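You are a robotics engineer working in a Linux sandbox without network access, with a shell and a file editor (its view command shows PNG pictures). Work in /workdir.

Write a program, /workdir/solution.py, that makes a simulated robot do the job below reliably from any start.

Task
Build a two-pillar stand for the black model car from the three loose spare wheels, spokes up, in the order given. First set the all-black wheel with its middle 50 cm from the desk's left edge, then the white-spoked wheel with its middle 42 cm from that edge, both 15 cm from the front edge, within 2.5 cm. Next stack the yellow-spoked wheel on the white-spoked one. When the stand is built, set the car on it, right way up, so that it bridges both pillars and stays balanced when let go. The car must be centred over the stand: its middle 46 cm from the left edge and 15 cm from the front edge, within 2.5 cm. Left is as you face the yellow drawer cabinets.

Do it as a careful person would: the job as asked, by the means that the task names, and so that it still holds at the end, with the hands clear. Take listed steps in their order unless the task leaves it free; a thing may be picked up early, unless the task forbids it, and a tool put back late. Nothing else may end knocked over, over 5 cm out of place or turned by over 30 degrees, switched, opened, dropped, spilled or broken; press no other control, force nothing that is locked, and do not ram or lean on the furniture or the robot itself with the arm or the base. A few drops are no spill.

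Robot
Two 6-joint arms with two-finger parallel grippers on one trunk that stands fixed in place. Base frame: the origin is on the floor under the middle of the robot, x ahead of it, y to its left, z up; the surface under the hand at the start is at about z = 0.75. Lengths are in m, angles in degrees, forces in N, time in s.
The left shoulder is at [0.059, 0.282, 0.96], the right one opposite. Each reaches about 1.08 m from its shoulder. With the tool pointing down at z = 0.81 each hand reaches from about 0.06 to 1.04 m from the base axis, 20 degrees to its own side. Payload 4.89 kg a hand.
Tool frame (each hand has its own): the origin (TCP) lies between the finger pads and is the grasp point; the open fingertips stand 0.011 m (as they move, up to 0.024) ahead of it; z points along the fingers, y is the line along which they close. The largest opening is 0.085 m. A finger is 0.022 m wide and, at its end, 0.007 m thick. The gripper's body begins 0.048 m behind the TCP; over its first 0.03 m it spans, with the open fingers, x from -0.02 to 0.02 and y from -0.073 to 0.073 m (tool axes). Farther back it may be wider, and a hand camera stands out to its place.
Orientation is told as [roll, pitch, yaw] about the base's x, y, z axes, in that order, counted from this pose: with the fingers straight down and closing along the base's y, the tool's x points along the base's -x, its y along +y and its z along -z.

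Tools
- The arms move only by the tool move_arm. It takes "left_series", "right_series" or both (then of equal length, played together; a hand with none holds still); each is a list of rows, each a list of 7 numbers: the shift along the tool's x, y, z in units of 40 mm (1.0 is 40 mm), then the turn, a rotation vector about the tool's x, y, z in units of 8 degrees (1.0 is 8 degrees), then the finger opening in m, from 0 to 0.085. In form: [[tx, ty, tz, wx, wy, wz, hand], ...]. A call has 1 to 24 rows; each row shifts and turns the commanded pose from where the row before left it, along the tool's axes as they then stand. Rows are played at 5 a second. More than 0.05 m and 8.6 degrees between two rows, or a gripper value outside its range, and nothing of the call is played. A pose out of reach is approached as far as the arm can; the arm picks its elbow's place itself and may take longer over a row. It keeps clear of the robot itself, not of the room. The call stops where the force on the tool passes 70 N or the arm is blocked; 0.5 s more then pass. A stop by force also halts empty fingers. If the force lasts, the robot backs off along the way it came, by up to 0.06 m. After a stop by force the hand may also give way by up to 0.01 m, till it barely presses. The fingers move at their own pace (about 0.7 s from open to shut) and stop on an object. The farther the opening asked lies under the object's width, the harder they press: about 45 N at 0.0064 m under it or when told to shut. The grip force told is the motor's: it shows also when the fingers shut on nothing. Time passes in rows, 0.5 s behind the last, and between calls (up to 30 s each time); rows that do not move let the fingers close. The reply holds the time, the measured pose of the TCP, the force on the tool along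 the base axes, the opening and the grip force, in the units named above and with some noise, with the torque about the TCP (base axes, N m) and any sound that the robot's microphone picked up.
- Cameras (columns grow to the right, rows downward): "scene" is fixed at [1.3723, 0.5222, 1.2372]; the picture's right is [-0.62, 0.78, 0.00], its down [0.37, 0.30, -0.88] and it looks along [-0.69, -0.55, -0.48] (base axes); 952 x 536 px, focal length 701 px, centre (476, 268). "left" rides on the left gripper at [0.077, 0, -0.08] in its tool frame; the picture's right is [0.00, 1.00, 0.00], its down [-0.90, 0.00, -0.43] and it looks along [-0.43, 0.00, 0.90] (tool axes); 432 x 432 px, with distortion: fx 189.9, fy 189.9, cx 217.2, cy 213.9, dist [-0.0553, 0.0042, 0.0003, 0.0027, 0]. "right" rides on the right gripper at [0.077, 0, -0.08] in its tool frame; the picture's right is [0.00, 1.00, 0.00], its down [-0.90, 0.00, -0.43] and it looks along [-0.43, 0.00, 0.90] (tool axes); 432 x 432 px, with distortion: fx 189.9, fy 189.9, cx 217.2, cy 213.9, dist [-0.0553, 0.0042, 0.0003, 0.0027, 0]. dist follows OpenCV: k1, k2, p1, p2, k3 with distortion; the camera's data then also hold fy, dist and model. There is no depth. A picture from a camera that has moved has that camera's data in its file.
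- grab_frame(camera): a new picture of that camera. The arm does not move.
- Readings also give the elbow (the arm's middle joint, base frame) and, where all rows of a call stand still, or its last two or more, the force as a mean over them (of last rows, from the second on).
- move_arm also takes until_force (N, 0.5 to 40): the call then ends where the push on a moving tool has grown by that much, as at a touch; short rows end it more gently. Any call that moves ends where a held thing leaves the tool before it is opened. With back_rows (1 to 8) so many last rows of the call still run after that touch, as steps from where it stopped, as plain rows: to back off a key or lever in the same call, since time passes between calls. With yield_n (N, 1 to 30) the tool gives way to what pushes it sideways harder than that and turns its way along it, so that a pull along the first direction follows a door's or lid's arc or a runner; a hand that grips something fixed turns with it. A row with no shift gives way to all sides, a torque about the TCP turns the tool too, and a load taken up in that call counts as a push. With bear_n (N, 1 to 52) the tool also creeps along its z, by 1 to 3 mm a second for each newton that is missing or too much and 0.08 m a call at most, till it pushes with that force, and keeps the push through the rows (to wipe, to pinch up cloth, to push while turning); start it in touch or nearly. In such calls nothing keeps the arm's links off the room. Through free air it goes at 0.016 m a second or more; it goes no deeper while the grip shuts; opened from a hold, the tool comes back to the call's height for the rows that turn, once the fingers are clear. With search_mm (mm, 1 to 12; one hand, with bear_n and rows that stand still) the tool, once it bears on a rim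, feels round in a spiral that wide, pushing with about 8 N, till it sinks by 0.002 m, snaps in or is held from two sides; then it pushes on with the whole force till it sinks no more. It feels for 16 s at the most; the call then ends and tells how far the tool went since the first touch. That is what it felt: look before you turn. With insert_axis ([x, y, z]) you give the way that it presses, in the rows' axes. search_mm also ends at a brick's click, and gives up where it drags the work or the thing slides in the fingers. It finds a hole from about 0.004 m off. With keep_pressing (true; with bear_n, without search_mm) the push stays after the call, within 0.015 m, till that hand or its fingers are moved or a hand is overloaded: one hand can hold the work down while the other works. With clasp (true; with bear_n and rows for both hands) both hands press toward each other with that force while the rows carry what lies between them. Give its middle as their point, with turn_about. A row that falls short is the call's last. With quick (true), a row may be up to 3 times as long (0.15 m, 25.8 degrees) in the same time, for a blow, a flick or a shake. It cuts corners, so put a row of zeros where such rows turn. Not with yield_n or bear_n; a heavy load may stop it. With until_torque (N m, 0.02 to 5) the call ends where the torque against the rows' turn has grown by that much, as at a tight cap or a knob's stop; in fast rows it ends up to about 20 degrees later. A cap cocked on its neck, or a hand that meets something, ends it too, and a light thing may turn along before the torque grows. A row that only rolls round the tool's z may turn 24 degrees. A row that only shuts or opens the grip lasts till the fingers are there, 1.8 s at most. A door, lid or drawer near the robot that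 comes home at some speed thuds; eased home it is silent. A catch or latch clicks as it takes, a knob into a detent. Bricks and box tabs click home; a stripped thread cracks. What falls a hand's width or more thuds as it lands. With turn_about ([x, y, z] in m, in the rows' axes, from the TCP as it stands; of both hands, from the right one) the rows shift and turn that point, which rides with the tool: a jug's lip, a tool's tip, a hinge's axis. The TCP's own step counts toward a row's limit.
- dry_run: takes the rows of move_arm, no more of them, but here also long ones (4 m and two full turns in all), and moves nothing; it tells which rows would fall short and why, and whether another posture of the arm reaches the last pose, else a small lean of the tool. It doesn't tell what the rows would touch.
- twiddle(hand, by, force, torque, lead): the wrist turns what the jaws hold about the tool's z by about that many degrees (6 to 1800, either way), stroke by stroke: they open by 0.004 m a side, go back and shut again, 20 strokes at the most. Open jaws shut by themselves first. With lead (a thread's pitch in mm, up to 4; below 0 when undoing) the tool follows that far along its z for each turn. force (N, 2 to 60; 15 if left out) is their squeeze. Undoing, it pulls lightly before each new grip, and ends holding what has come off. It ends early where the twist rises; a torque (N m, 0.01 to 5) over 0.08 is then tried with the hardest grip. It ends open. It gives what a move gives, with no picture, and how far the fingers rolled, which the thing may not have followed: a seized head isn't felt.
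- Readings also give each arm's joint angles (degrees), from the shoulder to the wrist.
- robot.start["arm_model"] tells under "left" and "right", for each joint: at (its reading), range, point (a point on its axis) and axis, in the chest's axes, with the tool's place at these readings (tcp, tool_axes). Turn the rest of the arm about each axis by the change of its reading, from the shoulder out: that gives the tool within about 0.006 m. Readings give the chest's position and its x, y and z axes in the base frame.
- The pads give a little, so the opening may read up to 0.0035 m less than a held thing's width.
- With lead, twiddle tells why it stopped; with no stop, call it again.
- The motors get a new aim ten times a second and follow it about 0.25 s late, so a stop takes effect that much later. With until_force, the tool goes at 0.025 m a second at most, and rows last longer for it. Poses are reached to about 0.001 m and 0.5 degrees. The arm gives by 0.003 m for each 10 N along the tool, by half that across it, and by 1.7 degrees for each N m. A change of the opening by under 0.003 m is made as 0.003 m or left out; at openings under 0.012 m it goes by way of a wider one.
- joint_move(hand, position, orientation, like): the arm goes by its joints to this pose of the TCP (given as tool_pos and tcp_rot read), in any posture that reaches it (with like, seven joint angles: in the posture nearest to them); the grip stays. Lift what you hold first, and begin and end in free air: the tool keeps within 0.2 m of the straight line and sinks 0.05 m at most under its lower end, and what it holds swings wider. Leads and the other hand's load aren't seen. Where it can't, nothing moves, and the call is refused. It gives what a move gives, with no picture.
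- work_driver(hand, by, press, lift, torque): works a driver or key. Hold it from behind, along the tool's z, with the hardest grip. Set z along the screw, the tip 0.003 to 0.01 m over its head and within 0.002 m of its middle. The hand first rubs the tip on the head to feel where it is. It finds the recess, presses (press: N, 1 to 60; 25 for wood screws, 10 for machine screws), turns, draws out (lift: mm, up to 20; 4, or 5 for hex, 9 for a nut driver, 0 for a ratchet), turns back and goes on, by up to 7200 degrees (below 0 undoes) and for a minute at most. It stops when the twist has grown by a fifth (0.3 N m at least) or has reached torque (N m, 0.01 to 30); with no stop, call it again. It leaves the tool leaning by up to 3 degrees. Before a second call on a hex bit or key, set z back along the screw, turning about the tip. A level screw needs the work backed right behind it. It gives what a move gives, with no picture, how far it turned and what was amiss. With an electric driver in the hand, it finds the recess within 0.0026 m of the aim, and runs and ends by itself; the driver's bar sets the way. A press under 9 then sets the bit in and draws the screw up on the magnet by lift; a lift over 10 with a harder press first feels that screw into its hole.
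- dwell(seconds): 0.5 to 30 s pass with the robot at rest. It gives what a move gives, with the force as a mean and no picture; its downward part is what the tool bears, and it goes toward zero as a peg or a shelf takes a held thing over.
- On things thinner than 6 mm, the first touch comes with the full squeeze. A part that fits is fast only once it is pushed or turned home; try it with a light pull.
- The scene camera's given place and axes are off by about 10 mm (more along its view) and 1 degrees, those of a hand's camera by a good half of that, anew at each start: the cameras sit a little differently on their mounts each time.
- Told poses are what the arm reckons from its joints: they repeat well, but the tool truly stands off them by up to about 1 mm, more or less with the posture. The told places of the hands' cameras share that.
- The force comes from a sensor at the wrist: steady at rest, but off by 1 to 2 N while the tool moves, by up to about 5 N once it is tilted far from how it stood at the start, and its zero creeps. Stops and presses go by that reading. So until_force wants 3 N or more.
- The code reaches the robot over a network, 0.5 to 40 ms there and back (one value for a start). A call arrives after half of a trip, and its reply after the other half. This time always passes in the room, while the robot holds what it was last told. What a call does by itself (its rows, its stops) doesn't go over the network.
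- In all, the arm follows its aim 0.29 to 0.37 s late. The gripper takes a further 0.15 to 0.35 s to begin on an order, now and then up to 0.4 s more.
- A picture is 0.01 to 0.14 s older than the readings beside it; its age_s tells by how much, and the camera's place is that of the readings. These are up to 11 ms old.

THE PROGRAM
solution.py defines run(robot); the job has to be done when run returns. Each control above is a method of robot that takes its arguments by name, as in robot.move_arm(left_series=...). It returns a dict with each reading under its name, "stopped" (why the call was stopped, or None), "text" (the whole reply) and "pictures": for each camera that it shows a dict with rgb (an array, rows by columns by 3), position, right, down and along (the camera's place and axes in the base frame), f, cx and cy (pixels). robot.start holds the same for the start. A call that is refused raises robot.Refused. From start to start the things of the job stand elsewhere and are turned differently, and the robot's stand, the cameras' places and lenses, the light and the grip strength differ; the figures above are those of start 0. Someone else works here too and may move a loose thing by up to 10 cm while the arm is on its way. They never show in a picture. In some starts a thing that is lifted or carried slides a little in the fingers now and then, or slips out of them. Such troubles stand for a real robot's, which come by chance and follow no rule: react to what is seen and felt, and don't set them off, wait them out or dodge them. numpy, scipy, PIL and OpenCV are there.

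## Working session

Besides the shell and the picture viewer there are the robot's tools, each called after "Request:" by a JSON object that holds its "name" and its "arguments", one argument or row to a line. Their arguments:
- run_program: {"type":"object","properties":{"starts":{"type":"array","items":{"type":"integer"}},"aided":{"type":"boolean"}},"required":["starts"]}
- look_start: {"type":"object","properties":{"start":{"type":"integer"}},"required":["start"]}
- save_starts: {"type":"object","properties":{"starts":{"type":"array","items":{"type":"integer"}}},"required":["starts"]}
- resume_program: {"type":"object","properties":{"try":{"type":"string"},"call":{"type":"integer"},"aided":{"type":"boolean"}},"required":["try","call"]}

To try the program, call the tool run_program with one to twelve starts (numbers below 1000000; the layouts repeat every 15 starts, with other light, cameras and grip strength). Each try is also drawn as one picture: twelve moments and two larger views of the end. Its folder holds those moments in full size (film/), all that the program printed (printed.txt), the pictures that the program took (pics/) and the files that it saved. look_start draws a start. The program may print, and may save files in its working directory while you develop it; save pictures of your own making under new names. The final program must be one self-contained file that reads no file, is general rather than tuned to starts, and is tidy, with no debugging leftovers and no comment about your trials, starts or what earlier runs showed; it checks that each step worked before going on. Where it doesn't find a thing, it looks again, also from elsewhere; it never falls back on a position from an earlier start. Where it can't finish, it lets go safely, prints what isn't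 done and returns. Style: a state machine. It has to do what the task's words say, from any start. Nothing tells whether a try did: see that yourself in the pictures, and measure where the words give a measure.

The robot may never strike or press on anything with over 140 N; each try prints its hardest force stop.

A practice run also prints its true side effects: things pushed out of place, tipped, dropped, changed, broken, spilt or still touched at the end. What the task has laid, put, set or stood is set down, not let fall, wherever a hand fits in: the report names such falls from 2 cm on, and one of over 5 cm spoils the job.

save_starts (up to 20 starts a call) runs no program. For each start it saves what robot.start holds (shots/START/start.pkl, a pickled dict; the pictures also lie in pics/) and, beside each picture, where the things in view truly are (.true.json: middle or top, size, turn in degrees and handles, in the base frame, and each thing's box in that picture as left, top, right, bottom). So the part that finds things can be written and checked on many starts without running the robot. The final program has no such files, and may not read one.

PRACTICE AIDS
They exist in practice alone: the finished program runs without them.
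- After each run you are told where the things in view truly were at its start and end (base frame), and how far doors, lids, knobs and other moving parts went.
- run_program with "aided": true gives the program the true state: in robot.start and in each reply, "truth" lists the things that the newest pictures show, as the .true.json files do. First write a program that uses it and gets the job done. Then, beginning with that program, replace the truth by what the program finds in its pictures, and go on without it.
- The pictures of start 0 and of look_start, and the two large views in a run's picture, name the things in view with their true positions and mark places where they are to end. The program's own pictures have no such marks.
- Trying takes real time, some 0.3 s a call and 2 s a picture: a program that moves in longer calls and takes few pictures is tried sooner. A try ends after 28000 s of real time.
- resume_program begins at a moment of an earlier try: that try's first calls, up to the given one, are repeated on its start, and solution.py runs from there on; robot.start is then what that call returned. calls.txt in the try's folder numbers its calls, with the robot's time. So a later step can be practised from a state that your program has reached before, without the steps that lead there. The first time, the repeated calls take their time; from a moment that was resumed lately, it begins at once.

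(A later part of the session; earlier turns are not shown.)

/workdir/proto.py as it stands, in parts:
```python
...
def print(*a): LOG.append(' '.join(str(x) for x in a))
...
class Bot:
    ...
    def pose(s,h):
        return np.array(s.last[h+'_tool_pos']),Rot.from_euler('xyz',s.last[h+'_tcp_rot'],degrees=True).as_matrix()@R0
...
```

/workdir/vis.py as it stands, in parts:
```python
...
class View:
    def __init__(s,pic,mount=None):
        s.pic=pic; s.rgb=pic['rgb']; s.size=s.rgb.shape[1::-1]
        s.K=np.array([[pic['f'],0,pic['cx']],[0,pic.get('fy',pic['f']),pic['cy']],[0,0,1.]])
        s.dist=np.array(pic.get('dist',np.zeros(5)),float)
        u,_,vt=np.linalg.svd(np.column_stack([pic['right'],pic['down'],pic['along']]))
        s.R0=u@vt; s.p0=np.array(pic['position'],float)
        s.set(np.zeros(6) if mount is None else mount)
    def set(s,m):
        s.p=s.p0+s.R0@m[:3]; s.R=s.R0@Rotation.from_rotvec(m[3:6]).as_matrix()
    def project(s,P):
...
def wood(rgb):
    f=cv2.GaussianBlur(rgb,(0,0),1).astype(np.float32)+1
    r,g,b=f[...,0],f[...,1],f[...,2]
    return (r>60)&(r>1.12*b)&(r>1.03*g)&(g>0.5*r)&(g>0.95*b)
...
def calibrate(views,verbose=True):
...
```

View /workdir/pics/var.png

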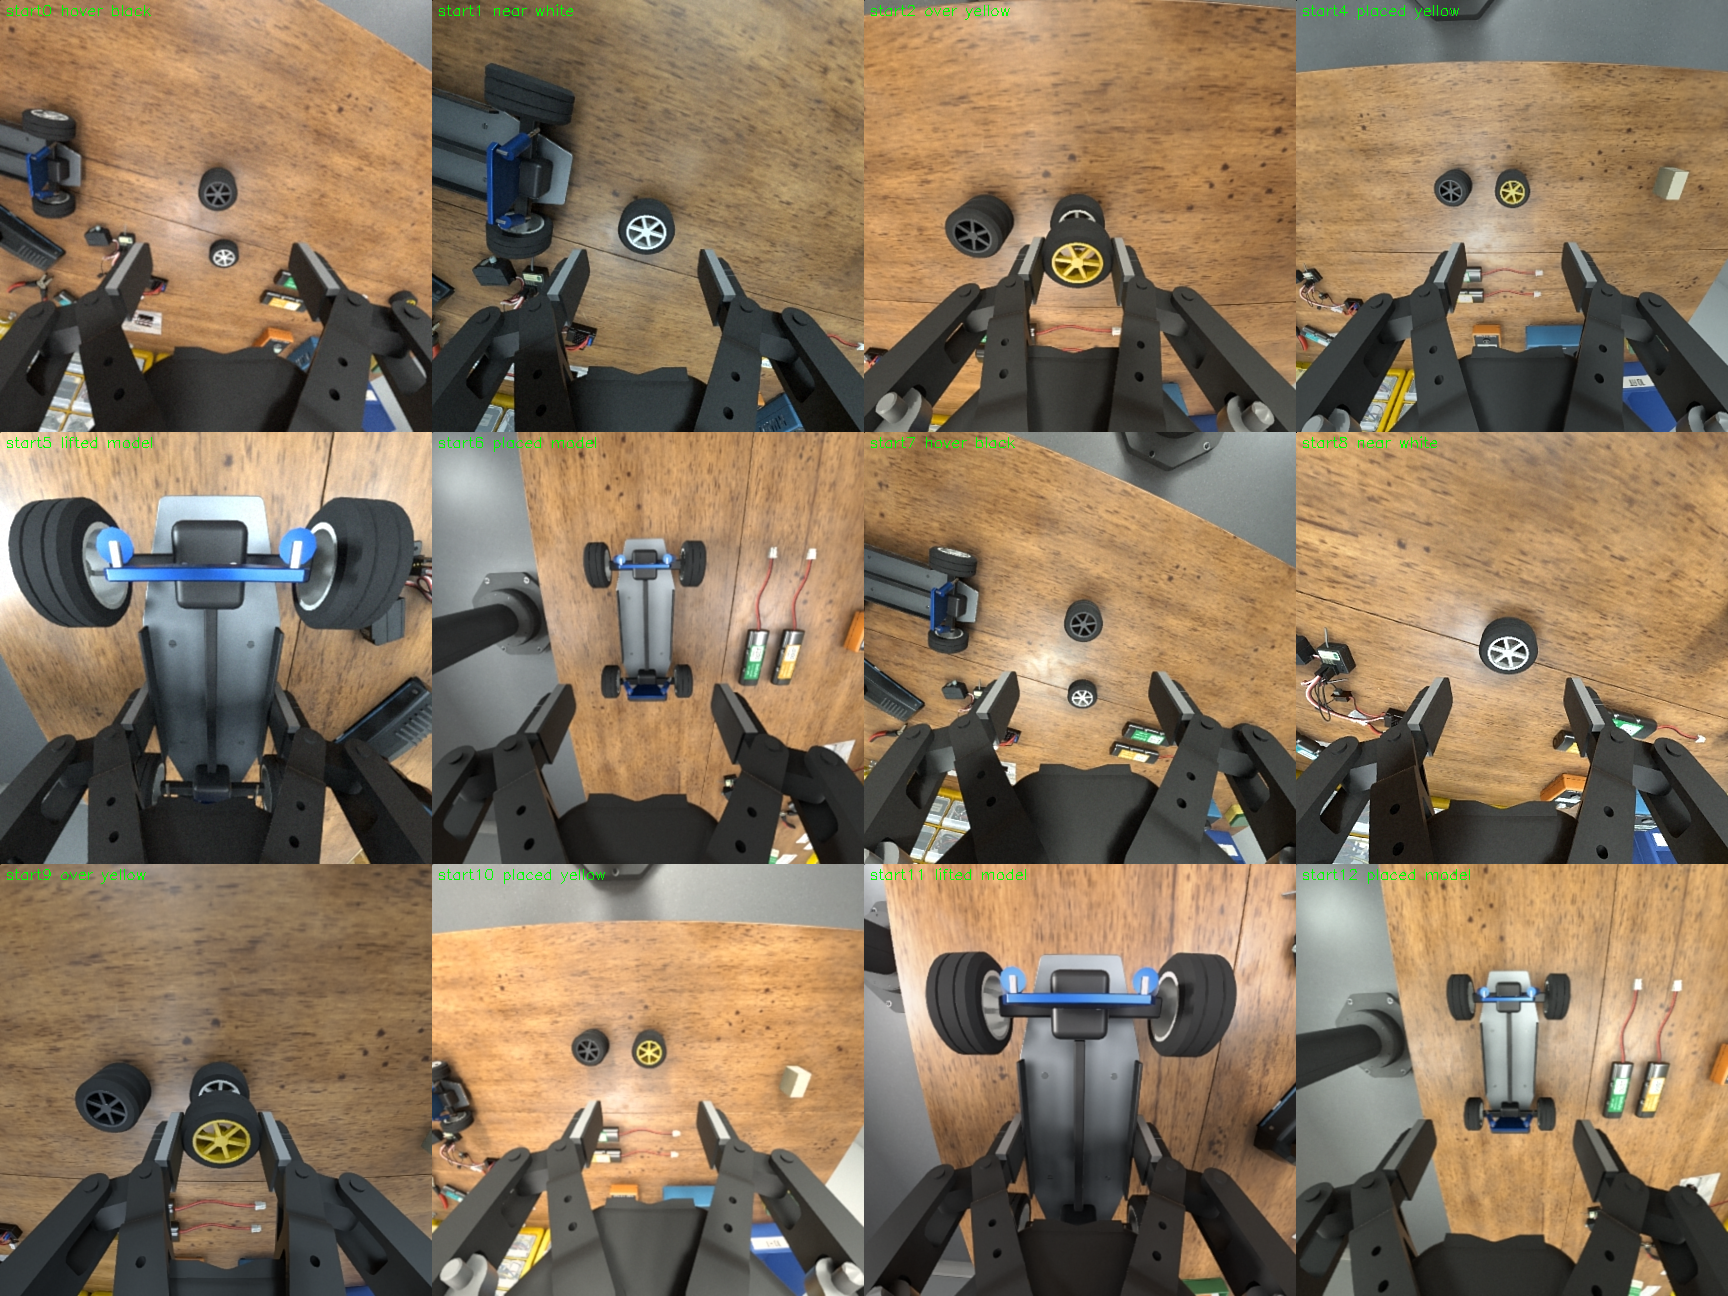

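```bash
cd /workdir; cat > mkdata.py <<'E'
from vis import *
import glob
D=[]
for d in sorted(glob.glob('runs/00[34]_*'),key=lambda s:int(s.split('start')[1])):
    L=pickle.load(open(d+'/log.pkl','rb')); M={}
    for h in('left','right'):
        V=[View(r['pictures'][c]) for c,r in L if c==h and r['tag']=='survey']
        M[h]=calibrate(V,False); print(d[9:],h,np.round(M[h][:3]*1000,1),np.round(np.degrees(M[h][3:6]),2),round(M[h][6]*1000,1),end=' | ')
    print()
    T={}
    for c,r in L:
        if c=='scene': continue
        now={t['name']:t for t in r['truth']}; T.update(now)
        D.append(dict(run=d[9:],hand=c,tag=r['tag'],pic=r['pictures'][c],mount=M[c],truth=dict(T),seen=set(now),last={k:v for k,v in r['last'].items() if k not in('truth','pictures','text')}))
pickle.dump(D,open('data.pkl','wb')); print(len(D))
E
python3 mkdata.py
cat > t5.py <<'E'
from vis import *
D=pickle.load(open('data.pkl','rb'))
S={}
def samp(v,P):
    uv=v.project(P).astype(np.float32); ok=(uv>2).all(1)&(uv[:,0]<429)&(uv[:,1]<240)
    if ok.sum()==0: return np.zeros((0,3))
    return cv2.remap(v.rgb,uv[ok,0][None],uv[ok,1][None],cv2.INTER_LINEAR)[0].astype(float)
a=np.linspace(0,2*np.pi,24,endpoint=False); C=np.stack([np.cos(a),np.sin(a),0*a],1)
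for d in D:
    if d['tag'].split()[0] not in('survey','hover','near','placed'): continue
    v=View(d['pic'],d['mount']); w=wood(v.rgb); ref=np.median(v.rgb[:250][w[:250]],0)
    out={'ref':ref[None],'wood':v.rgb[:250][w[:250]][::200].astype(float)}
    for n in('black wheel','white spoked wheel','yellow spoked wheel'):
        if n not in d['seen'] or ('model' in d['tag'] and 'placed' in d['tag']): continue
        if n[0]=='w' and (d['truth']['yellow spoked wheel']['centre'][2]>.77): continue
        t=d['truth'][n]; top=np.array([*t['centre'][:2],t['foot_top_z'][1]])
        out.setdefault('tyre',np.zeros((0,3))); out['tyre']=np.vstack([out['tyre'],samp(v,top+.0195*C)])
        out[n[:5]+'rim']=samp(v,top+.0145*C); out[n[:5]+'hub']=samp(v,top+.001*C); out[n[:5]+'mid']=samp(v,top+.009*C)
    if 'model car chassis' in d['seen']:
        c=np.array(d['truth']['model car chassis']['centre'])+[0,.007,-.032]
        out['plate']=samp(v,c+np.array([[x,y,.011] for x in(-.017,.017) for y in(-.03,0,.03)]))
        out['blue']=samp(v,c+np.array([[x,y,.050] for x in(-.012,0,.012) for y in(-.074,.074)]))
    for k,x in out.items():
        if len(x)==0: continue
        x=x+4
        S.setdefault(k,[]).append(np.column_stack([np.log(x[:,0]/x[:,2]),np.log(x[:,0]/x[:,1]),np.log(x[:,0]/x[:,2])-np.log(ref[0]/ref[2]),np.log(x[:,0]/x[:,1])-np.log(ref[0]/ref[1]),x[:,0]/ref[0],x[:,1]/ref[1],x[:,2]/ref[2],x[:,0]]))
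np.set_printoptions(linewidth=200,precision=2,suppress=True)
print('cols: R/B R/G relRB relRG R G B Rabs; percentiles 1,10,50,90,99')
for k,x in S.items():
    x=np.vstack(x); print(k.ljust(9),' | '.join(' '.join(f'{q:.2f}' if j<7 else f'{q:.0f}' for q in np.percentile(x[:,j],[1,10,50,90,99])) for j in range(8)))
E
python3 t5.py
```

```text
start0 left [-3.2  6.5 -2.4] [0.24 0.12 0.57] 0.8 | start0 right [-1.9  3.4  0.7] [-0.14 -0.02  0.08] -2.9 | 
start1 left [ -5.7   1.7 -10.1] [-0.13 -0.38 -0.45] 0.3 | start1 right [ 4.7 -2.8  1.7] [ 0.18 -0.14  0.18] -3.2 | 
start2 left [ 2.8  1.2 -5.9] [-0.29 -0.39 -0.38] 0.7 | start2 right [1.3 3.8 4.3] [-0.04 -0.33 -0.06] -0.3 | 
start4 left [-2.2  2.9 -4.9] [0.76 0.57 0.38] 2.9 | start4 right [ -2.1   0.8 -14.4] [0.27 0.16 0.26] 0.4 | 
start5 left [ 3.9  4.9 -9.2] [ 0.51 -0.27 -0.25] 0.2 | start5 right [ 3.1 -0.8 -1.9] [ 0.62 -0.16 -0.75] 0.2 | 
start6 left [ 3.5 -4.3  7.1] [ 0.57 -0.06  0.22] 1.4 | start6 right [ 3.7 -0.2 -0.1] [-0.02  0.02  0.34] 0.5 | 
start7 left [-0.2 -1.1 -1.4] [-0.36  0.01  0.39] 0.1 | start7 right [-0.9  5.7 -6.9] [-0.33 -0.47  0.08] 0.8 | 
start8 left [ 5.9  2.4 -5.6] [ 0.23 -0.2  -0.61] 0.5 | start8 right [3.  0.1 4.3] [-0.25  0.11  0.02] -0.9 | 
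start9 left [-2.5 -3.3  9.3] [-0.19  0.16  0.13] -0.8 | start9 right [3.9 0.4 0.3] [ 0.14 -0.61 -0.23] 2.1 | 
start10 left [-0.3  3.7 -8.7] [-0.1  -0.14 -0.11] 0.2 | start10 right [-3.1 -1.   0.4] [ 0.09 -0.32 -0.24] 1.1 | 
start11 left [0.  5.8 4.3] [ 0.15 -0.2   0.31] -0.1 | start11 right [ 0.4 -3.6 -6.9] [ 0.82  0.18 -0.42] -3.5 | 
start12 left [-1.1 -3.1 -8.3] [-0.24  0.28  0.08] 0.5 | start12 right [ 6.3 -2.5  0.8] [-0.16 -0.26  0.07] 0.2 | 
start13 left [ 3.1  1.7 -1.1] [-0.01  0.28 -0.04] 1.6 | start13 right [ 4.8 -0.7  9.9] [-0.12 -0.29 -0.28] -0.8 | 
start14 left [5.7 0.7 2. ] [-0.05 -0.    0.16] 0.3 | start14 right [-6.7 -0.5 16.1] [0.1  0.43 0.06] -0.8 | 
610
cols: R/B R/G relRB relRG R G B Rabs; percentiles 1,10,50,90,99
ref       0.36 0.45 0.57 0.64 0.70 | 0.15 0.18 0.23 0.28 0.29 | -0.03 -0.02 -0.02 -0.01 -0.01 | -0.01 -0.01 -0.01 -0.00 -0.00 | 1.02 1.02 1.02 1.03 1.03 | 1.02 1.02 1.03 1.03 1.04 | 1.03 1.03 1.04 1.05 1.05 | 136 155 191 219 249
wood      0.16 0.33 0.55 0.69 0.79 | 0.06 0.15 0.23 0.29 0.33 | -0.40 -0.22 -0.02 0.09 0.19 | -0.17 -0.08 -0.01 0.03 0.08 | 0.45 0.81 1.02 1.17 1.32 | 0.48 0.80 1.03 1.23 1.46 | 0.50 0.79 1.04 1.37 1.77 | 82 138 186 232 259
tyre      -0.22 -0.10 0.02 0.29 0.56 | -0.15 -0.07 0.00 0.11 0.20 | -0.70 -0.65 -0.57 -0.31 -0.06 | -0.33 -0.29 -0.25 -0.14 -0.06 | 0.30 0.34 0.39 0.49 0.82 | 0.39 0.44 0.50 0.59 0.91 | 0.48 0.57 0.68 0.79 1.07 | 44 57 73 95 145
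blackrim  -0.24 -0.15 -0.04 0.01 0.18 | -0.16 -0.09 -0.03 0.00 0.08 | -0.76 -0.70 -0.65 -0.57 -0.40 | -0.35 -0.31 -0.28 -0.25 -0.15 | 0.14 0.32 0.46 0.59 0.72 | 0.18 0.42 0.61 0.78 0.95 | 0.24 0.61 0.88 1.12 1.35 | 23 56 86 116 150
blackhub  -0.26 -0.17 -0.07 -0.02 0.02 | -0.14 -0.10 -0.04 -0.01 0.00 | -0.76 -0.72 -0.68 -0.60 -0.57 | -0.34 -0.31 -0.29 -0.26 -0.25 | 0.29 0.44 0.61 0.74 0.84 | 0.40 0.60 0.80 0.98 1.07 | 0.57 0.88 1.18 1.42 1.52 | 52 76 109 144 171
blackmid  -0.37 -0.15 -0.02 0.29 0.69 | -0.25 -0.09 -0.01 0.15 0.33 | -0.90 -0.72 -0.61 -0.30 0.09 | -0.44 -0.32 -0.26 -0.09 0.08 | 0.04 0.08 0.26 0.54 0.70 | 0.05 0.10 0.33 0.71 0.91 | 0.07 0.13 0.46 1.01 1.29 | 7 15 48 103 140
plate     -1.01 -0.21 -0.09 -0.06 -0.01 | -0.61 -0.14 -0.07 -0.04 -0.01 | -1.61 -0.73 -0.67 -0.57 -0.53 | -0.85 -0.34 -0.31 -0.27 -0.25 | 0.15 0.52 0.72 1.07 1.40 | 0.33 0.71 0.98 1.42 1.92 | 0.71 1.01 1.37 2.11 2.73 | 33 94 140 206 256
blue      -2.34 -1.75 -1.01 -0.58 -0.22 | -1.45 -1.01 -0.52 -0.30 -0.15 | -2.94 -2.29 -1.55 -1.12 -0.83 | -1.69 -1.25 -0.75 -0.53 -0.39 | 0.03 0.08 0.24 0.58 0.85 | 0.16 0.23 0.48 1.08 1.41 | 0.52 0.60 1.15 2.03 2.46 | 6 13 45 111 185
yellorim  0.26 0.39 0.60 0.86 1.39 | 0.00 0.02 0.07 0.11 0.15 | -0.30 -0.19 -0.01 0.26 0.73 | -0.24 -0.21 -0.18 -0.15 -0.10 | 0.52 0.89 1.10 1.30 1.46 | 0.61 1.06 1.32 1.57 1.77 | 0.37 0.78 1.11 1.38 1.60 | 98 149 200 236 257
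yellohub  0.22 0.40 0.67 0.95 1.33 | -0.00 0.00 0.04 0.09 0.16 | -0.35 -0.18 0.03 0.39 0.64 | -0.28 -0.27 -0.21 -0.15 -0.12 | 1.13 1.22 1.39 1.60 1.72 | 1.44 1.55 1.72 1.91 2.07 | 0.74 0.99 1.32 1.60 1.89 | 198 226 256 259 259
yellomid  0.38 0.60 1.06 2.65 3.23 | 0.02 0.06 0.13 0.27 0.39 | -0.18 0.01 0.46 2.05 2.61 | -0.22 -0.18 -0.11 0.02 0.14 | 0.29 0.45 0.80 1.24 1.45 | 0.26 0.45 0.90 1.48 1.71 | 0.04 0.06 0.49 1.15 1.47 | 48 78 144 227 255
whiterim  -0.19 -0.06 0.01 0.05 0.09 | -0.15 -0.05 -0.00 0.02 0.04 | -0.70 -0.65 -0.59 -0.52 -0.45 | -0.33 -0.28 -0.25 -0.23 -0.20 | 0.33 0.75 1.08 1.32 1.55 | 0.45 0.97 1.38 1.70 2.03 | 0.63 1.35 1.92 2.44 2.96 | 49 133 203 245 259
whitehub  -0.14 -0.05 0.00 0.05 0.07 | -0.11 -0.04 0.00 0.02 0.04 | -0.68 -0.66 -0.59 -0.49 -0.45 | -0.30 -0.28 -0.24 -0.21 -0.18 | 1.05 1.20 1.33 1.57 1.70 | 1.31 1.51 1.71 2.02 2.25 | 1.81 2.06 2.43 2.88 3.24 | 184 226 256 259 259
whitemid  -0.18 -0.08 0.02 0.10 0.23 | -0.16 -0.06 -0.01 0.03 0.10 | -0.68 -0.64 -0.58 -0.49 -0.38 | -0.33 -0.29 -0.26 -0.22 -0.15 | 0.25 0.39 0.76 1.26 1.53 | 0.30 0.50 1.00 1.62 1.98 | 0.37 0.66 1.38 2.29 2.79 | 41 69 141 238 259
```

```bash
mkdir -p /workdir/src; cd /workdir; cat > src/a_head.py <<'E'
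"""Build a two-pillar stand from three spare wheels and set the model car on it.

The hand cameras are first calibrated on the desk's grain. Things are found by fitting
their outlines to the pictures. A state machine then picks, carries and sets down one
thing at a time, and decides every next step from what it sees and feels.

A frame is a 4 x 4 matrix. A tool pose is [x, y, z, roll, pitch, yaw] in m and degrees.
A thing's frame has its origin under its middle; the car's length runs along its y.
"""
import itertools
from collections import Counter, namedtuple

import cv2
import numpy as np
from scipy import ndimage
from scipy.optimize import least_squares
from scipy.spatial.transform import Rotation

BLACK, WHITE, YELLOW, CAR = 'all-black wheel', 'white-spoked wheel', 'yellow-spoked wheel', 'car'
WHEELS = (BLACK, WHITE, YELLOW)
SIDE = {'left': 1, 'right': -1}

DESK_Z = 0.75
FROM_FRONT = 0.15
FROM_LEFT = {BLACK: 0.50, WHITE: 0.42, CAR: 0.46}

HEIGHT = {BLACK: 0.034, WHITE: 0.020, YELLOW: 0.020, CAR: 0.056}
GRIP_WIDTH = {BLACK: 0.0455, WHITE: 0.0455, YELLOW: 0.0455, CAR: 0.068}
TYRE_RADIUS = 0.023
CAR_FLOOR = 0.009
CAR_AXLE = 0.074
FULLY_OPEN = 0.085


# ---------------------------------------------------------------- geometry

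def frame(position=(0, 0, 0), angles=(0, 0, 0)):
    result = np.eye(4)
    result[:3, :3] = Rotation.from_euler('xyz', angles, degrees=True).as_matrix()
    result[:3, 3] = position
    return result


POINTING_DOWN = np.diag([-1.0, 1.0, -1.0, 1.0])


def tool_frame(pose):
    return frame(pose[:3], pose[3:]) @ POINTING_DOWN


def tool_pose(tool):
    angles = Rotation.from_matrix((tool @ POINTING_DOWN)[:3, :3]).as_euler('xyz', degrees=True)
    return np.concatenate([tool[:3, 3], angles])


def apply(transform, points):
    return points @ transform[:3, :3].T + transform[:3, 3]


def nudged(transform, shift, turn=(0, 0, 0)):
    """The frame shifted, and turned about its own origin, along the base axes (radians)."""
    result = transform.copy()
    result[:3, :3] = Rotation.from_rotvec(turn).as_matrix() @ transform[:3, :3]
    result[:3, 3] += shift
    return result


def raised(pose, height):
    return pose + [0, 0, height, 0, 0, 0]


def tilt(transform):
    return np.degrees(np.arccos(np.clip(transform[2, 2], -1, 1)))


def heading(transform):
    return np.degrees(np.arctan2(transform[1, 0], transform[0, 0]))


def apart(a, b):
    return np.linalg.norm(a[:2, 3] - b[:2, 3])


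def unit(vector):
    return vector / np.linalg.norm(vector, axis=-1, keepdims=True)


def ramp(value, zero, one):
    return np.clip((value - zero) / (one - zero), 0, 1)


def lattice(*axes):
    return np.array(list(itertools.product(*axes)), float)


# ---------------------------------------------------------------- shapes, as convex parts

Part = namedtuple('Part', 'colour corners')


def ring(radius, z):
    angle = np.linspace(0, 2 * np.pi, 24, endpoint=False)
    return np.column_stack([radius * np.cos(angle), radius * np.sin(angle), np.full(24, z)])


def tyre(height):
    shoulder = TYRE_RADIUS - 0.003
    return np.vstack([ring(shoulder, 0), ring(TYRE_RADIUS, 0.003),
                      ring(TYRE_RADIUS, height - 0.003), ring(shoulder, height)])


def wheel_shape(name, spokes):
    return [Part('dark', tyre(HEIGHT[name])), Part(spokes, ring(0.0158, HEIGHT[name]))]


def car_shape():
    both = (-1, 1)
    parts = [Part('grey', np.vstack([lattice((-0.034, 0.034), (-0.047, 0.047), (CAR_FLOOR, 0.011)),
                                     lattice((-0.021, 0.021), (-0.1, 0.1), (CAR_FLOOR, 0.011))]))]
    for s in both:
        parts.append(Part('grey', lattice((0.031 * s, 0.034 * s), (-0.047, 0.047), (0.011, 0.02))))
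        parts.append(Part('blue', np.vstack([
            lattice((-0.024, 0.024), (0.073 * s, 0.076 * s), [HEIGHT[CAR]]),
            lattice((-0.012, 0.012), (0.073 * s, 0.076 * s), [0.031])])))
    for sx, sy in itertools.product(both, both):
        hub = frame((0.049 * sx - 0.01, CAR_AXLE * sy, TYRE_RADIUS), (0, 90, 0))
        parts.append(Part('dark', apply(hub, tyre(0.02))))
    return parts


SHAPE = {BLACK: wheel_shape(BLACK, 'black'), WHITE: wheel_shape(WHITE, 'white'),
         YELLOW: wheel_shape(YELLOW, 'yellow'), CAR: car_shape()}


def fingertip(opening):
    """How far the fingertips stand ahead of the TCP; the fingers swing on parallel links."""
    return 0.011 + 0.94 * (np.sqrt(0.05715 ** 2 - (opening / 2 - 0.005) ** 2) - 0.0431)


E
cat > src/b_see.py <<'E'
# ---------------------------------------------------------------- pictures

class View:
    """A hand camera's picture, freed of distortion, with a soft map for each colour."""
    SIZE = 480

    def __init__(self, picture, tool, opening, mount):
        self.f, self.centre = picture['f'], self.SIZE / 2
        lens = np.array([[self.f, 0, picture['cx'] - 0.5],
                         [0, picture.get('fy', self.f), picture['cy'] - 0.5], [0, 0, 1]])
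        ideal = np.array([[self.f, 0, self.centre], [0, self.f, self.centre], [0, 0, 1]])
        source = cv2.initUndistortRectifyMap(lens, np.array(picture.get('dist', np.zeros(5))), None,
                                             ideal, (self.SIZE, self.SIZE), cv2.CV_32FC1)
        rgb = picture['rgb'].astype(np.float32)
        self.rgb = cv2.remap(rgb, *source, cv2.INTER_LINEAR, borderMode=cv2.BORDER_REPLICATE)
        self.covered = cv2.remap(np.ones_like(rgb[..., 0]), *source, cv2.INTER_LINEAR) > 0.99
        self.told = frame(picture['position'])
        axes = np.column_stack([picture['right'], picture['down'], picture['along']])
        self.told[:3, :3] = Rotation.from_matrix(axes).as_matrix()
        self.tool, self.opening = tool, opening
        self.colour = self._colour_maps()
        self.remount(mount)

    def remount(self, mount):
        """Take the camera to sit off its told place by the frame `mount`."""
        self.camera = self.told @ mount
        self.eye = self.camera[:3, 3]
        self.usable = self.covered & ~self._hand_mask()

    def _colour_maps(self):
        smooth = cv2.GaussianBlur(self.rgb, (0, 0), 0.6) + 4
        r, g, b = smooth.transpose(2, 0, 1)
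        brown = smooth[(r > 60) & (r > 1.2 * b) & (r > 1.08 * g) & (g > 0.55 * r) & (g > b)]
        wood = np.array([1, 0.77, 0.53])
        gain = np.full(3, 1 / 180)
        if len(brown) > 500:
            depth = brown[:, 0] / brown[:, 2]
            gain = wood / np.median(brown[depth >= np.median(depth)], axis=0)
        r, g, b = (smooth * gain).astype(np.float32).transpose(2, 0, 1)
        warmth = (r - b) / (r + b)
        white = ramp(g, 0.55, 0.9) * ramp(warmth, 0.14, 0.07)
        yellow = ramp(g, 0.4, 0.7) * ramp((g - b) / g, 0.12, 0.25) * ramp(g / r, 0.8, 0.88)
        grain = (warmth > 0.12) & (r > 0.3) & (g > 0.58 * r) & (g - b < 0.68 * (r - b))
        glare = (warmth > 0.03) & (r > 0.85) & (g - b < 0.75 * (r - b))
        return {'wood': grain | glare, 'white': white, 'yellow': yellow,
                'dark': ramp(r + 1.3 * (r - b), 1.15, 0.5), 'grey': ramp(warmth, 0.22, 0.03),
                'black': 1 - np.maximum(white, yellow), 'blue': ramp(warmth, -0.1, -0.3)}

    def _hand_mask(self):
        """The pixels whose rays pass through the fingers, their links or the gripper's body."""
        camera = np.linalg.inv(self.tool) @ self.camera
        v, u = np.indices((self.SIZE, self.SIZE))
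        rays = self.local_rays(np.stack([u, v], -1)) @ camera[:3, :3].T
        half, tip = self.opening / 2, fingertip(self.opening)
        mask = np.zeros(u.shape, bool)
        for x in (0.021, 0.012, 0.004, -0.004, -0.012, -0.021):
            reach = (x - camera[0, 3]) / np.minimum(rays[..., 0], -1e-6)
            y, z = np.abs(camera[1, 3] + reach * rays[..., 1]), camera[2, 3] + reach * rays[..., 2]
            mask |= (z < -0.044) | ((z < tip - 0.034) & (y > half - 0.006 + 0.6 * (z - tip + 0.034)))
            if abs(x) < 0.02:
                mask |= (z < tip + 0.002) & (y > half - 0.002) & (y < half + 0.017)
        return mask

    def local_rays(self, pixels):
        plane = (np.asarray(pixels, float) - self.centre) / self.f
        return np.concatenate([plane, np.ones_like(plane[..., :1])], -1)

    def depth(self, points):
        return (points - self.eye) @ self.camera[:3, 2]

    def project(self, points):
        local = (points - self.eye) @ self.camera[:3, :3]
        return self.centre + self.f * local[..., :2] / np.maximum(local[..., 2:], 0.005)

    def on_level(self, pixels, z):
        rays = self.local_rays(pixels) @ self.camera[:3, :3].T
        return self.eye + rays * (z - self.eye[2]) / np.minimum(rays[..., 2:], -1e-3)


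def sample(image, pixels, how=cv2.INTER_LINEAR):
    """The image's values at an array of pixels; 0 outside it."""
    pixels = np.clip(pixels, -9, 9999).astype(np.float32)
    grid = pixels.reshape(len(pixels), -1, 2)
    return cv2.remap(image.astype(np.float32), grid, None, how).reshape(pixels.shape[:-1])


def desk_grid(cell):
    """Points on the desk's level all over the robot's workspace."""
    x, y = np.meshgrid(np.arange(0.35, 1.2, cell), np.arange(-0.9, 0.9, cell), indexing='ij')
    return np.stack([x, y, np.full_like(x, DESK_Z)], -1)


def peak_offset(before, peak, after):
    return 0.5 * (before - after) / np.minimum(before - 2 * peak + after, -1e-6)


def grain_matches(views):
    """For each pair of views, the rays along which both see the same spots of wood grain."""
    cell, half, span = 0.0015, 12, 16
    grid = desk_grid(cell)
    grains, clear = [], []
    for view in views:
        pixels = view.project(grid)
        shade = sample(np.log(view.rgb.mean(2) + 10), pixels)
        grains.append(cv2.GaussianBlur(shade, (0, 0), 0.8) - cv2.GaussianBlur(shade, (0, 0), 4))
        steep = np.linalg.norm(grid - view.eye, axis=-1) < 1.5 * (view.eye[2] - DESK_Z)
        wood = steep & (sample(view.colour['wood'] & view.covered, pixels) > 0.5)
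        clear.append(ndimage.uniform_filter(wood.astype(float), 2 * half + 5) > 0.99)
    matches = []
    wide = half + span
    for a, b in itertools.combinations(range(len(views)), 2):
        spots = []
        for i, j in np.argwhere((clear[a] & clear[b])[wide:-wide:half, wide:-wide:half]) * half + wide:
            score = cv2.matchTemplate(grains[b][i - wide:i + wide + 1, j - wide:j + wide + 1],
                                      grains[a][i - half:i + half + 1, j - half:j + half + 1],
                                      cv2.TM_CCOEFF_NORMED)
            k, m = np.unravel_index(score.argmax(), score.shape)
            if score[k, m] > 0.5 and 0 < min(k, m) and max(k, m) < 2 * span:
                shift = [k - span + peak_offset(*score[k - 1:k + 2, m]),
                         m - span + peak_offset(*score[k, m - 1:m + 2]), 0]
                spots.append([grid[i, j], grid[i, j] + cell * np.array(shift)])
        if spots:
            matches.append([(views[n], views[n].local_rays(views[n].project(points)))
                            for n, points in zip((a, b), np.swapaxes(spots, 0, 1))])
    return matches


def calibrate(views):
    """The mount error that makes one camera's views of the desk agree, or None."""
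    def mount(error):
        return nudged(np.eye(4), error[:3], error[3:])

    def on_desk(view, rays, error):
        camera = view.told @ mount(error)
        rays = rays @ camera[:3, :3].T
        return camera[:2, 3] + rays[:, :2] * (DESK_Z - camera[2, 3]) / rays[:, 2:]

    def misfit(error):
        gaps = [(on_desk(*a, error) - on_desk(*b, error)).ravel() / 0.0005 for a, b in matches]
        return np.concatenate(gaps + [error / 0.015])

    error = np.zeros(6)
    for loss in ('soft_l1', 'cauchy'):
        matches = grain_matches(views)
        if sum(len(a[1]) > 15 for a, _ in matches) < 3:
            return None
        error = least_squares(misfit, error, loss=loss, x_scale=0.01).x
        for view in views:
            view.remount(mount(error))
    return mount(error) if np.median(np.abs(misfit(error))) < 1.5 else None


def desk_edge(views, outward):
    """The desk's edge toward `outward`, as (normal, distance from the origin), or None."""
    cell, run = 0.002, 10
    grid = desk_grid(cell)
    axis = int(outward[1] != 0)
    grid = np.moveaxis(grid, axis, 0)[::int(outward[axis])]
    found = []
    for view in views:
        pixels = view.project(grid)
        seen = (sample(view.usable, pixels) > 0.99) & (np.linalg.norm(grid - view.eye, axis=-1) < 0.6)
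        wood = sample(view.colour['wood'], pixels) > 0.5
        solid = ndimage.binary_opening(wood & seen, np.ones((run, 3)))
        for column in np.flatnonzero(solid.any(0))[::3]:
            last = np.flatnonzero(solid[:, column])[-1]
            point = grid[last, column, :2] + 0.5 * cell * np.array(outward)
            if seen[last:last + 2 * run, column].sum() == 2 * run and (point - view.eye[:2]) @ outward > 0:
                found.append(point)
    if len(found) < 25:
        return None
    found = np.array(found)
    support = np.zeros(len(found), bool)
    for angle in np.radians(np.arange(-15, 15.1, 0.5)) + np.arctan2(outward[1], outward[0]):
        distance = found @ [np.cos(angle), np.sin(angle)]
        ordered = np.sort(distance)
        start = ordered[np.argmax(np.searchsorted(ordered, ordered + 0.006) - np.arange(len(ordered)))]
        near = (distance >= start) & (distance < start + 0.006)
        support = max(support, near, key=np.sum)
    points = found[support]
    if len(points) < max(25, 0.4 * len(found)) or np.ptp(points[:, 1 - axis]) < 0.15:
        return None
    normal = np.linalg.svd(points - points.mean(0), full_matrices=False)[2][1]
    normal *= np.sign(normal @ outward)
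    return normal, points.mean(0) @ normal


# ---------------------------------------------------------------- finding things by their outlines

Fit = namedtuple('Fit', 'place score shown')
Patch = namedtuple('Patch', 'name colour corners pixels far')
GOOD_SCORE = 0.6


def draw(view, places):
    """The things' parts as patches, far to near, and a picture of their numbers (from 1)."""
    patches = []
    for name in sorted(places, key=lambda n: -np.linalg.norm(places[n][:3, 3] - view.eye)
                       + 3 * places[n][2, 3]):
        parts = [Part(part.colour, apply(places[name], part.corners)) for part in SHAPE[name]]
        if name == CAR:
            parts[1:] = sorted(parts[1:], key=lambda p: -np.linalg.norm(p.corners.mean(0) - view.eye))
        elif (view.eye - parts[1].corners[0]) @ places[name][:3, 2] < 0:
            del parts[1]
        for part in parts:
            depth = view.depth(part.corners)
            if depth.min() > 0.01:
                pixels = view.project(part.corners)
                hull = cv2.convexHull(pixels.astype(np.float32), returnPoints=False).ravel()
                patches.append(Patch(name, part.colour, part.corners[hull], pixels[hull], depth.max()))
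    numbers = np.zeros((view.SIZE, view.SIZE), np.uint8)
    for number, patch in enumerate(patches, 1):
        cv2.fillConvexPoly(numbers, np.round(patch.pixels * 16).astype(np.int32), number, shift=4)
    return patches, numbers


def outline(view, name, patches, numbers):
    """For each of a thing's patches: points and outward normals where its border should show.

    Also gives the share of all its free borders that is neither hidden nor out of view.
    """
    borders, total = [], 0
    for number, patch in enumerate(patches, 1):
        if patch.name != name or patch.colour == 'black':
            continue
        corners = np.vstack([patch.corners, patch.corners[:1]])
        sides = np.roll(patch.pixels, -1, 0) - patch.pixels
        length = np.concatenate([[0], np.cumsum(np.linalg.norm(sides, axis=1))])
        along = np.linspace(0, length[-1], int(np.clip(length[-1] / 3, 16, 60)), endpoint=False)
        points = np.column_stack([np.interp(along, length, c) for c in corners.T])
        side = sides[np.searchsorted(length, along, 'right') - 1]
        normals = unit(np.column_stack([side[:, 1], -side[:, 0]]))
        probes = view.project(points)[:, None] + normals[:, None] * np.array([-1.2, 2.5])[:, None]
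        inner, outer = sample(numbers, probes, cv2.INTER_NEAREST).astype(int).T
        own = np.array([False] + [p.name == name for p in patches])
        free = ~own[outer] | (patch.colour in ('white', 'yellow', 'blue'))
        shows = free & (inner == number) & ((outer == 0) | own[outer])
        shows &= sample(view.usable, probes).min(1) > 0.99
        total += free.sum()
        if shows.any():
            borders.append((patch.colour, points[shows], normals[shows]))
    return borders, sum(len(b[1]) for b in borders) / max(total, 1)


def border_offsets(view, colour, points, normals, span):
    """How far along each normal (pixels) the colour really ends, and how sharply."""
    steps = np.arange(-span - 3, span + 3.1, 0.5)
    probes = view.project(points)[:, None] + normals[:, None] * steps[:, None]
    fall = ndimage.correlate1d(sample(view.colour[colour], probes), [1, 1, 1, 0, -1, -1, -1], axis=1) / 3
    fall *= ndimage.minimum_filter1d(sample(view.usable, probes), 7, axis=1)
    best = np.argmax((fall * (1 - 0.5 * (steps / span) ** 2))[:, 6:-6], axis=1) + 6
    rows = np.arange(len(best))
    fine = np.clip(peak_offset(*(fall[rows, best + k] for k in (-1, 0, 1))), -1, 1)
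    return steps[best] + 0.5 * fine, fall[rows, best]


def fit(view, name, guess, others, loose=False):
    """Move a guess of a thing's frame till its outline lies on the borders in the picture.

    It keeps its height and tilt unless `loose`. The score is the share of the outline
    that is met, and 0 if the colours inside are wrong.
    """
    freedom = np.array([0.03, 0.03, 0.02 * loose, 0.2 * loose, 0.2 * loose, 0.2 * (name == CAR)])
    nudges = np.diag(freedom * 0.01)
    place, moved = guess, np.zeros(6)
    for span in (12, 10, 7, 5, 3, 3, 3):
        patches, numbers = draw(view, {**others, name: place})
        borders, shown = outline(view, name, patches, numbers)
        if sum(len(b[1]) for b in borders) < 12:
            return Fit(guess, 0.0, 0.0)
        found = [border_offsets(view, *border, span) for border in borders]
        offset, sharpness = (np.concatenate(column) for column in zip(*found))
        points, normals = (np.vstack([b[k] for b in borders]) for k in (1, 2))
        arms = points - place[:3, 3]
        slopes = np.column_stack([
            ((view.project(points + n[:3] + np.cross(n[3:], arms)) - view.project(points))
             * normals).sum(1) / 0.01 for n in nudges])
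        step = np.zeros(6)
        for width in (span, span / 2, span / 4):
            weight = ramp(sharpness, 0.15, 0.5) / (1 + ((offset - slopes @ step) / width) ** 2) ** 2
            step = np.linalg.solve(slopes.T * weight @ slopes + 2 * np.eye(6),
                                   slopes.T * weight @ offset - 2 * moved)
        moved += step
        place = nudged(place, *np.split(step * freedom, 2))
    slack = np.clip(0.0008 * view.f / view.depth(place[:3, 3]), 0.9, 2.0)
    score = np.mean((np.abs(offset) < slack) & (sharpness > 0.22))
    return Fit(place, score * colours_agree(view, name, patches, numbers), shown)


def colours_agree(view, name, patches, numbers):
    for colour, least in (('dark', 0.55), ('black', 0.8), ('white', 0.25), ('yellow', 0.2), ('blue', 0.3)):
        own = np.array([False] + [p.name == name and p.colour == colour for p in patches])
        values = view.colour[colour][own[numbers] & view.usable]
        if len(values) > 30 and values.mean() < least:
            return False
    return True


def wheel_guesses(view, name, others):
    """Middles of wheel-sized blobs that show the right spokes and no other known thing."""
    solid = ndimage.binary_closing(view.colour['dark'] > 0.5, np.ones((3, 3)))
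    solid = (ndimage.binary_fill_holes(solid & view.usable) | (view.colour['wood'] == 0)) & view.usable
    solid &= draw(view, others)[1] == 0
    radius = cv2.GaussianBlur(cv2.distanceTransform(solid.astype(np.uint8), cv2.DIST_L2, 5), (0, 0), 1.5)
    peaks = np.argwhere((radius == ndimage.maximum_filter(radius, 11)) & (radius > 5))
    guesses = []
    for row, column in peaks:
        middle = view.on_level([column, row], DESK_Z + HEIGHT[name] / 2)
        pixels = TYRE_RADIUS * view.f / view.depth(middle)
        if 0.55 < radius[row, column] / pixels < 1.6 and np.linalg.norm(middle - view.eye) < 0.55:
            n = int(pixels)
            window = np.s_[max(row - n, 0):row + n, max(column - n, 0):column + n]
            if view.colour['dark'][window].mean() > 0.25:
                guesses.append((view.colour[SHAPE[name][1].colour][window].mean(), (column, row)))
    return [pixel for _, pixel in sorted(guesses, reverse=True)[:12]]


def car_guesses(view):
    """Frames for the car from pairs of blue blobs that lie as far apart as its towers."""
    blue = ndimage.binary_closing((view.colour['blue'] > 0.6) & view.usable, np.ones((3, 3)))
    _, _, stats, middles = cv2.connectedComponentsWithStats(blue.astype(np.uint8))
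    largest = np.argsort(-stats[1:, cv2.CC_STAT_AREA])[:10] + 1
    middles = [middles[k] for k in largest if stats[k, cv2.CC_STAT_AREA] > 12]
    for pair, lift in itertools.product(itertools.combinations(middles, 2), (0, 0.025)):
        a, b = view.on_level(np.array(pair), DESK_Z + lift + 0.047)
        if abs(np.linalg.norm(b - a) - 2 * CAR_AXLE - 0.004) < 0.025:
            yaw = np.degrees(np.arctan2(b[1] - a[1], b[0] - a[0])) % 180 - 90
            yield frame((a + b) / 2 - [0, 0, 0.047], (0, 0, yaw))


E
cat src/a_head.py src/b_see.py > lib.py
cat > t6.py <<'E'
import lib,pickle,time,sys
from lib import *
D=pickle.load(open('data.pkl','rb'))
TN={BLACK:'black wheel',WHITE:'white spoked wheel',YELLOW:'yellow spoked wheel',CAR:'model car chassis'}
def mkview(d,mount=np.eye(4)):
    h=d['hand'];L=d['last']
    return View(d['pic'],tool_frame(np.r_[L[h+'_tool_pos'],L[h+'_tcp_rot']]),L[h+'_width'],mount)
def truth(d):
    out={}
    for n,k in TN.items():
        t=d['truth'].get(k)
        if t is None: continue
        if n==CAR:
            F=frame(t['centre'],(t['tilt'],0,t['yaw'])); out[n]=F@frame((0,.007,-.032))
        else: out[n]=frame(np.array(t['centre'])-[0,0,HEIGHT[n]/2])
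    return out
if __name__=='__main__':
  M={}
  for run in dict.fromkeys(d['run'] for d in D):
    allv=[]
    for h in SIDE:
        V=[mkview(d) for d in D if d['run']==run and d['hand']==h and d['tag']=='survey']
        t=time.time(); M[run,h]=m=calibrate(V); allv+=V
    s=[d for d in D if d['run']==run][0]['truth']['desk front strip']['top']
    t1=time.time()
    f=desk_edge(allv,(-1,0)); l=desk_edge(allv,(0,1))
    c=np.linalg.solve([f[0],l[0]],[f[1]-.15,l[1]-.46])
    print(run,round(t1-t,2),round(time.time()-t1,2),np.round(f[0],4),np.round(l[0],4),np.round((c-[s[0]+.015,s[1]+.49])*1000,1))
  pickle.dump(M,open('mounts.pkl','wb'))
E
python3 t6.py
```

```text
start0 0.64 0.5 [-1.e+00  6.e-04] [0.0027 1.    ] [-0.6 -1.4]
start1 0.57 0.51 [-1.e+00  2.e-04] [0.0034 1.    ] [-0.7 -1.1]
start2 0.49 0.41 [-1.     -0.0022] [-0.0032  1.    ] [-0.7 -0.8]
start4 0.52 0.43 [-1.      0.0047] [0.0024 1.    ] [ 0.1 -2.5]
start5 0.52 0.45 [-1.e+00  7.e-04] [-0.0055  1.    ] [-0.9  0. ]
start6 0.51 0.42 [-1.e+00  2.e-04] [-2.e-04  1.e+00] [-1.1 -0.7]
start7 0.5 0.42 [-1.e+00  4.e-04] [0.0016 1.    ] [-0.7 -0.2]
start8 0.57 0.52 [-1.      0.0011] [-0.0032  1.    ] [-1.5 -0.4]
start9 0.59 0.51 [-1.      0.0013] [0.0012 1.    ] [-0.4 -2.6]
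start10 0.7 0.55 [-1.e+00  4.e-04] [5.e-04 1.e+00] [-1.2  0.5]
start11 0.72 0.55 [-1.e+00  7.e-04] [-0.0023  1.    ] [-0.4 -0.9]
start12 0.77 0.55 [-1.      0.0013] [-0.0036  1.    ] [-0.5  1. ]
start13 0.7 0.56 [-1.     -0.0013] [-0.002  1.   ] [-1.5  1.1]
start14 0.59 0.43 [-1.     -0.0012] [-0.003  1.   ] [-1.1  1. ]
```

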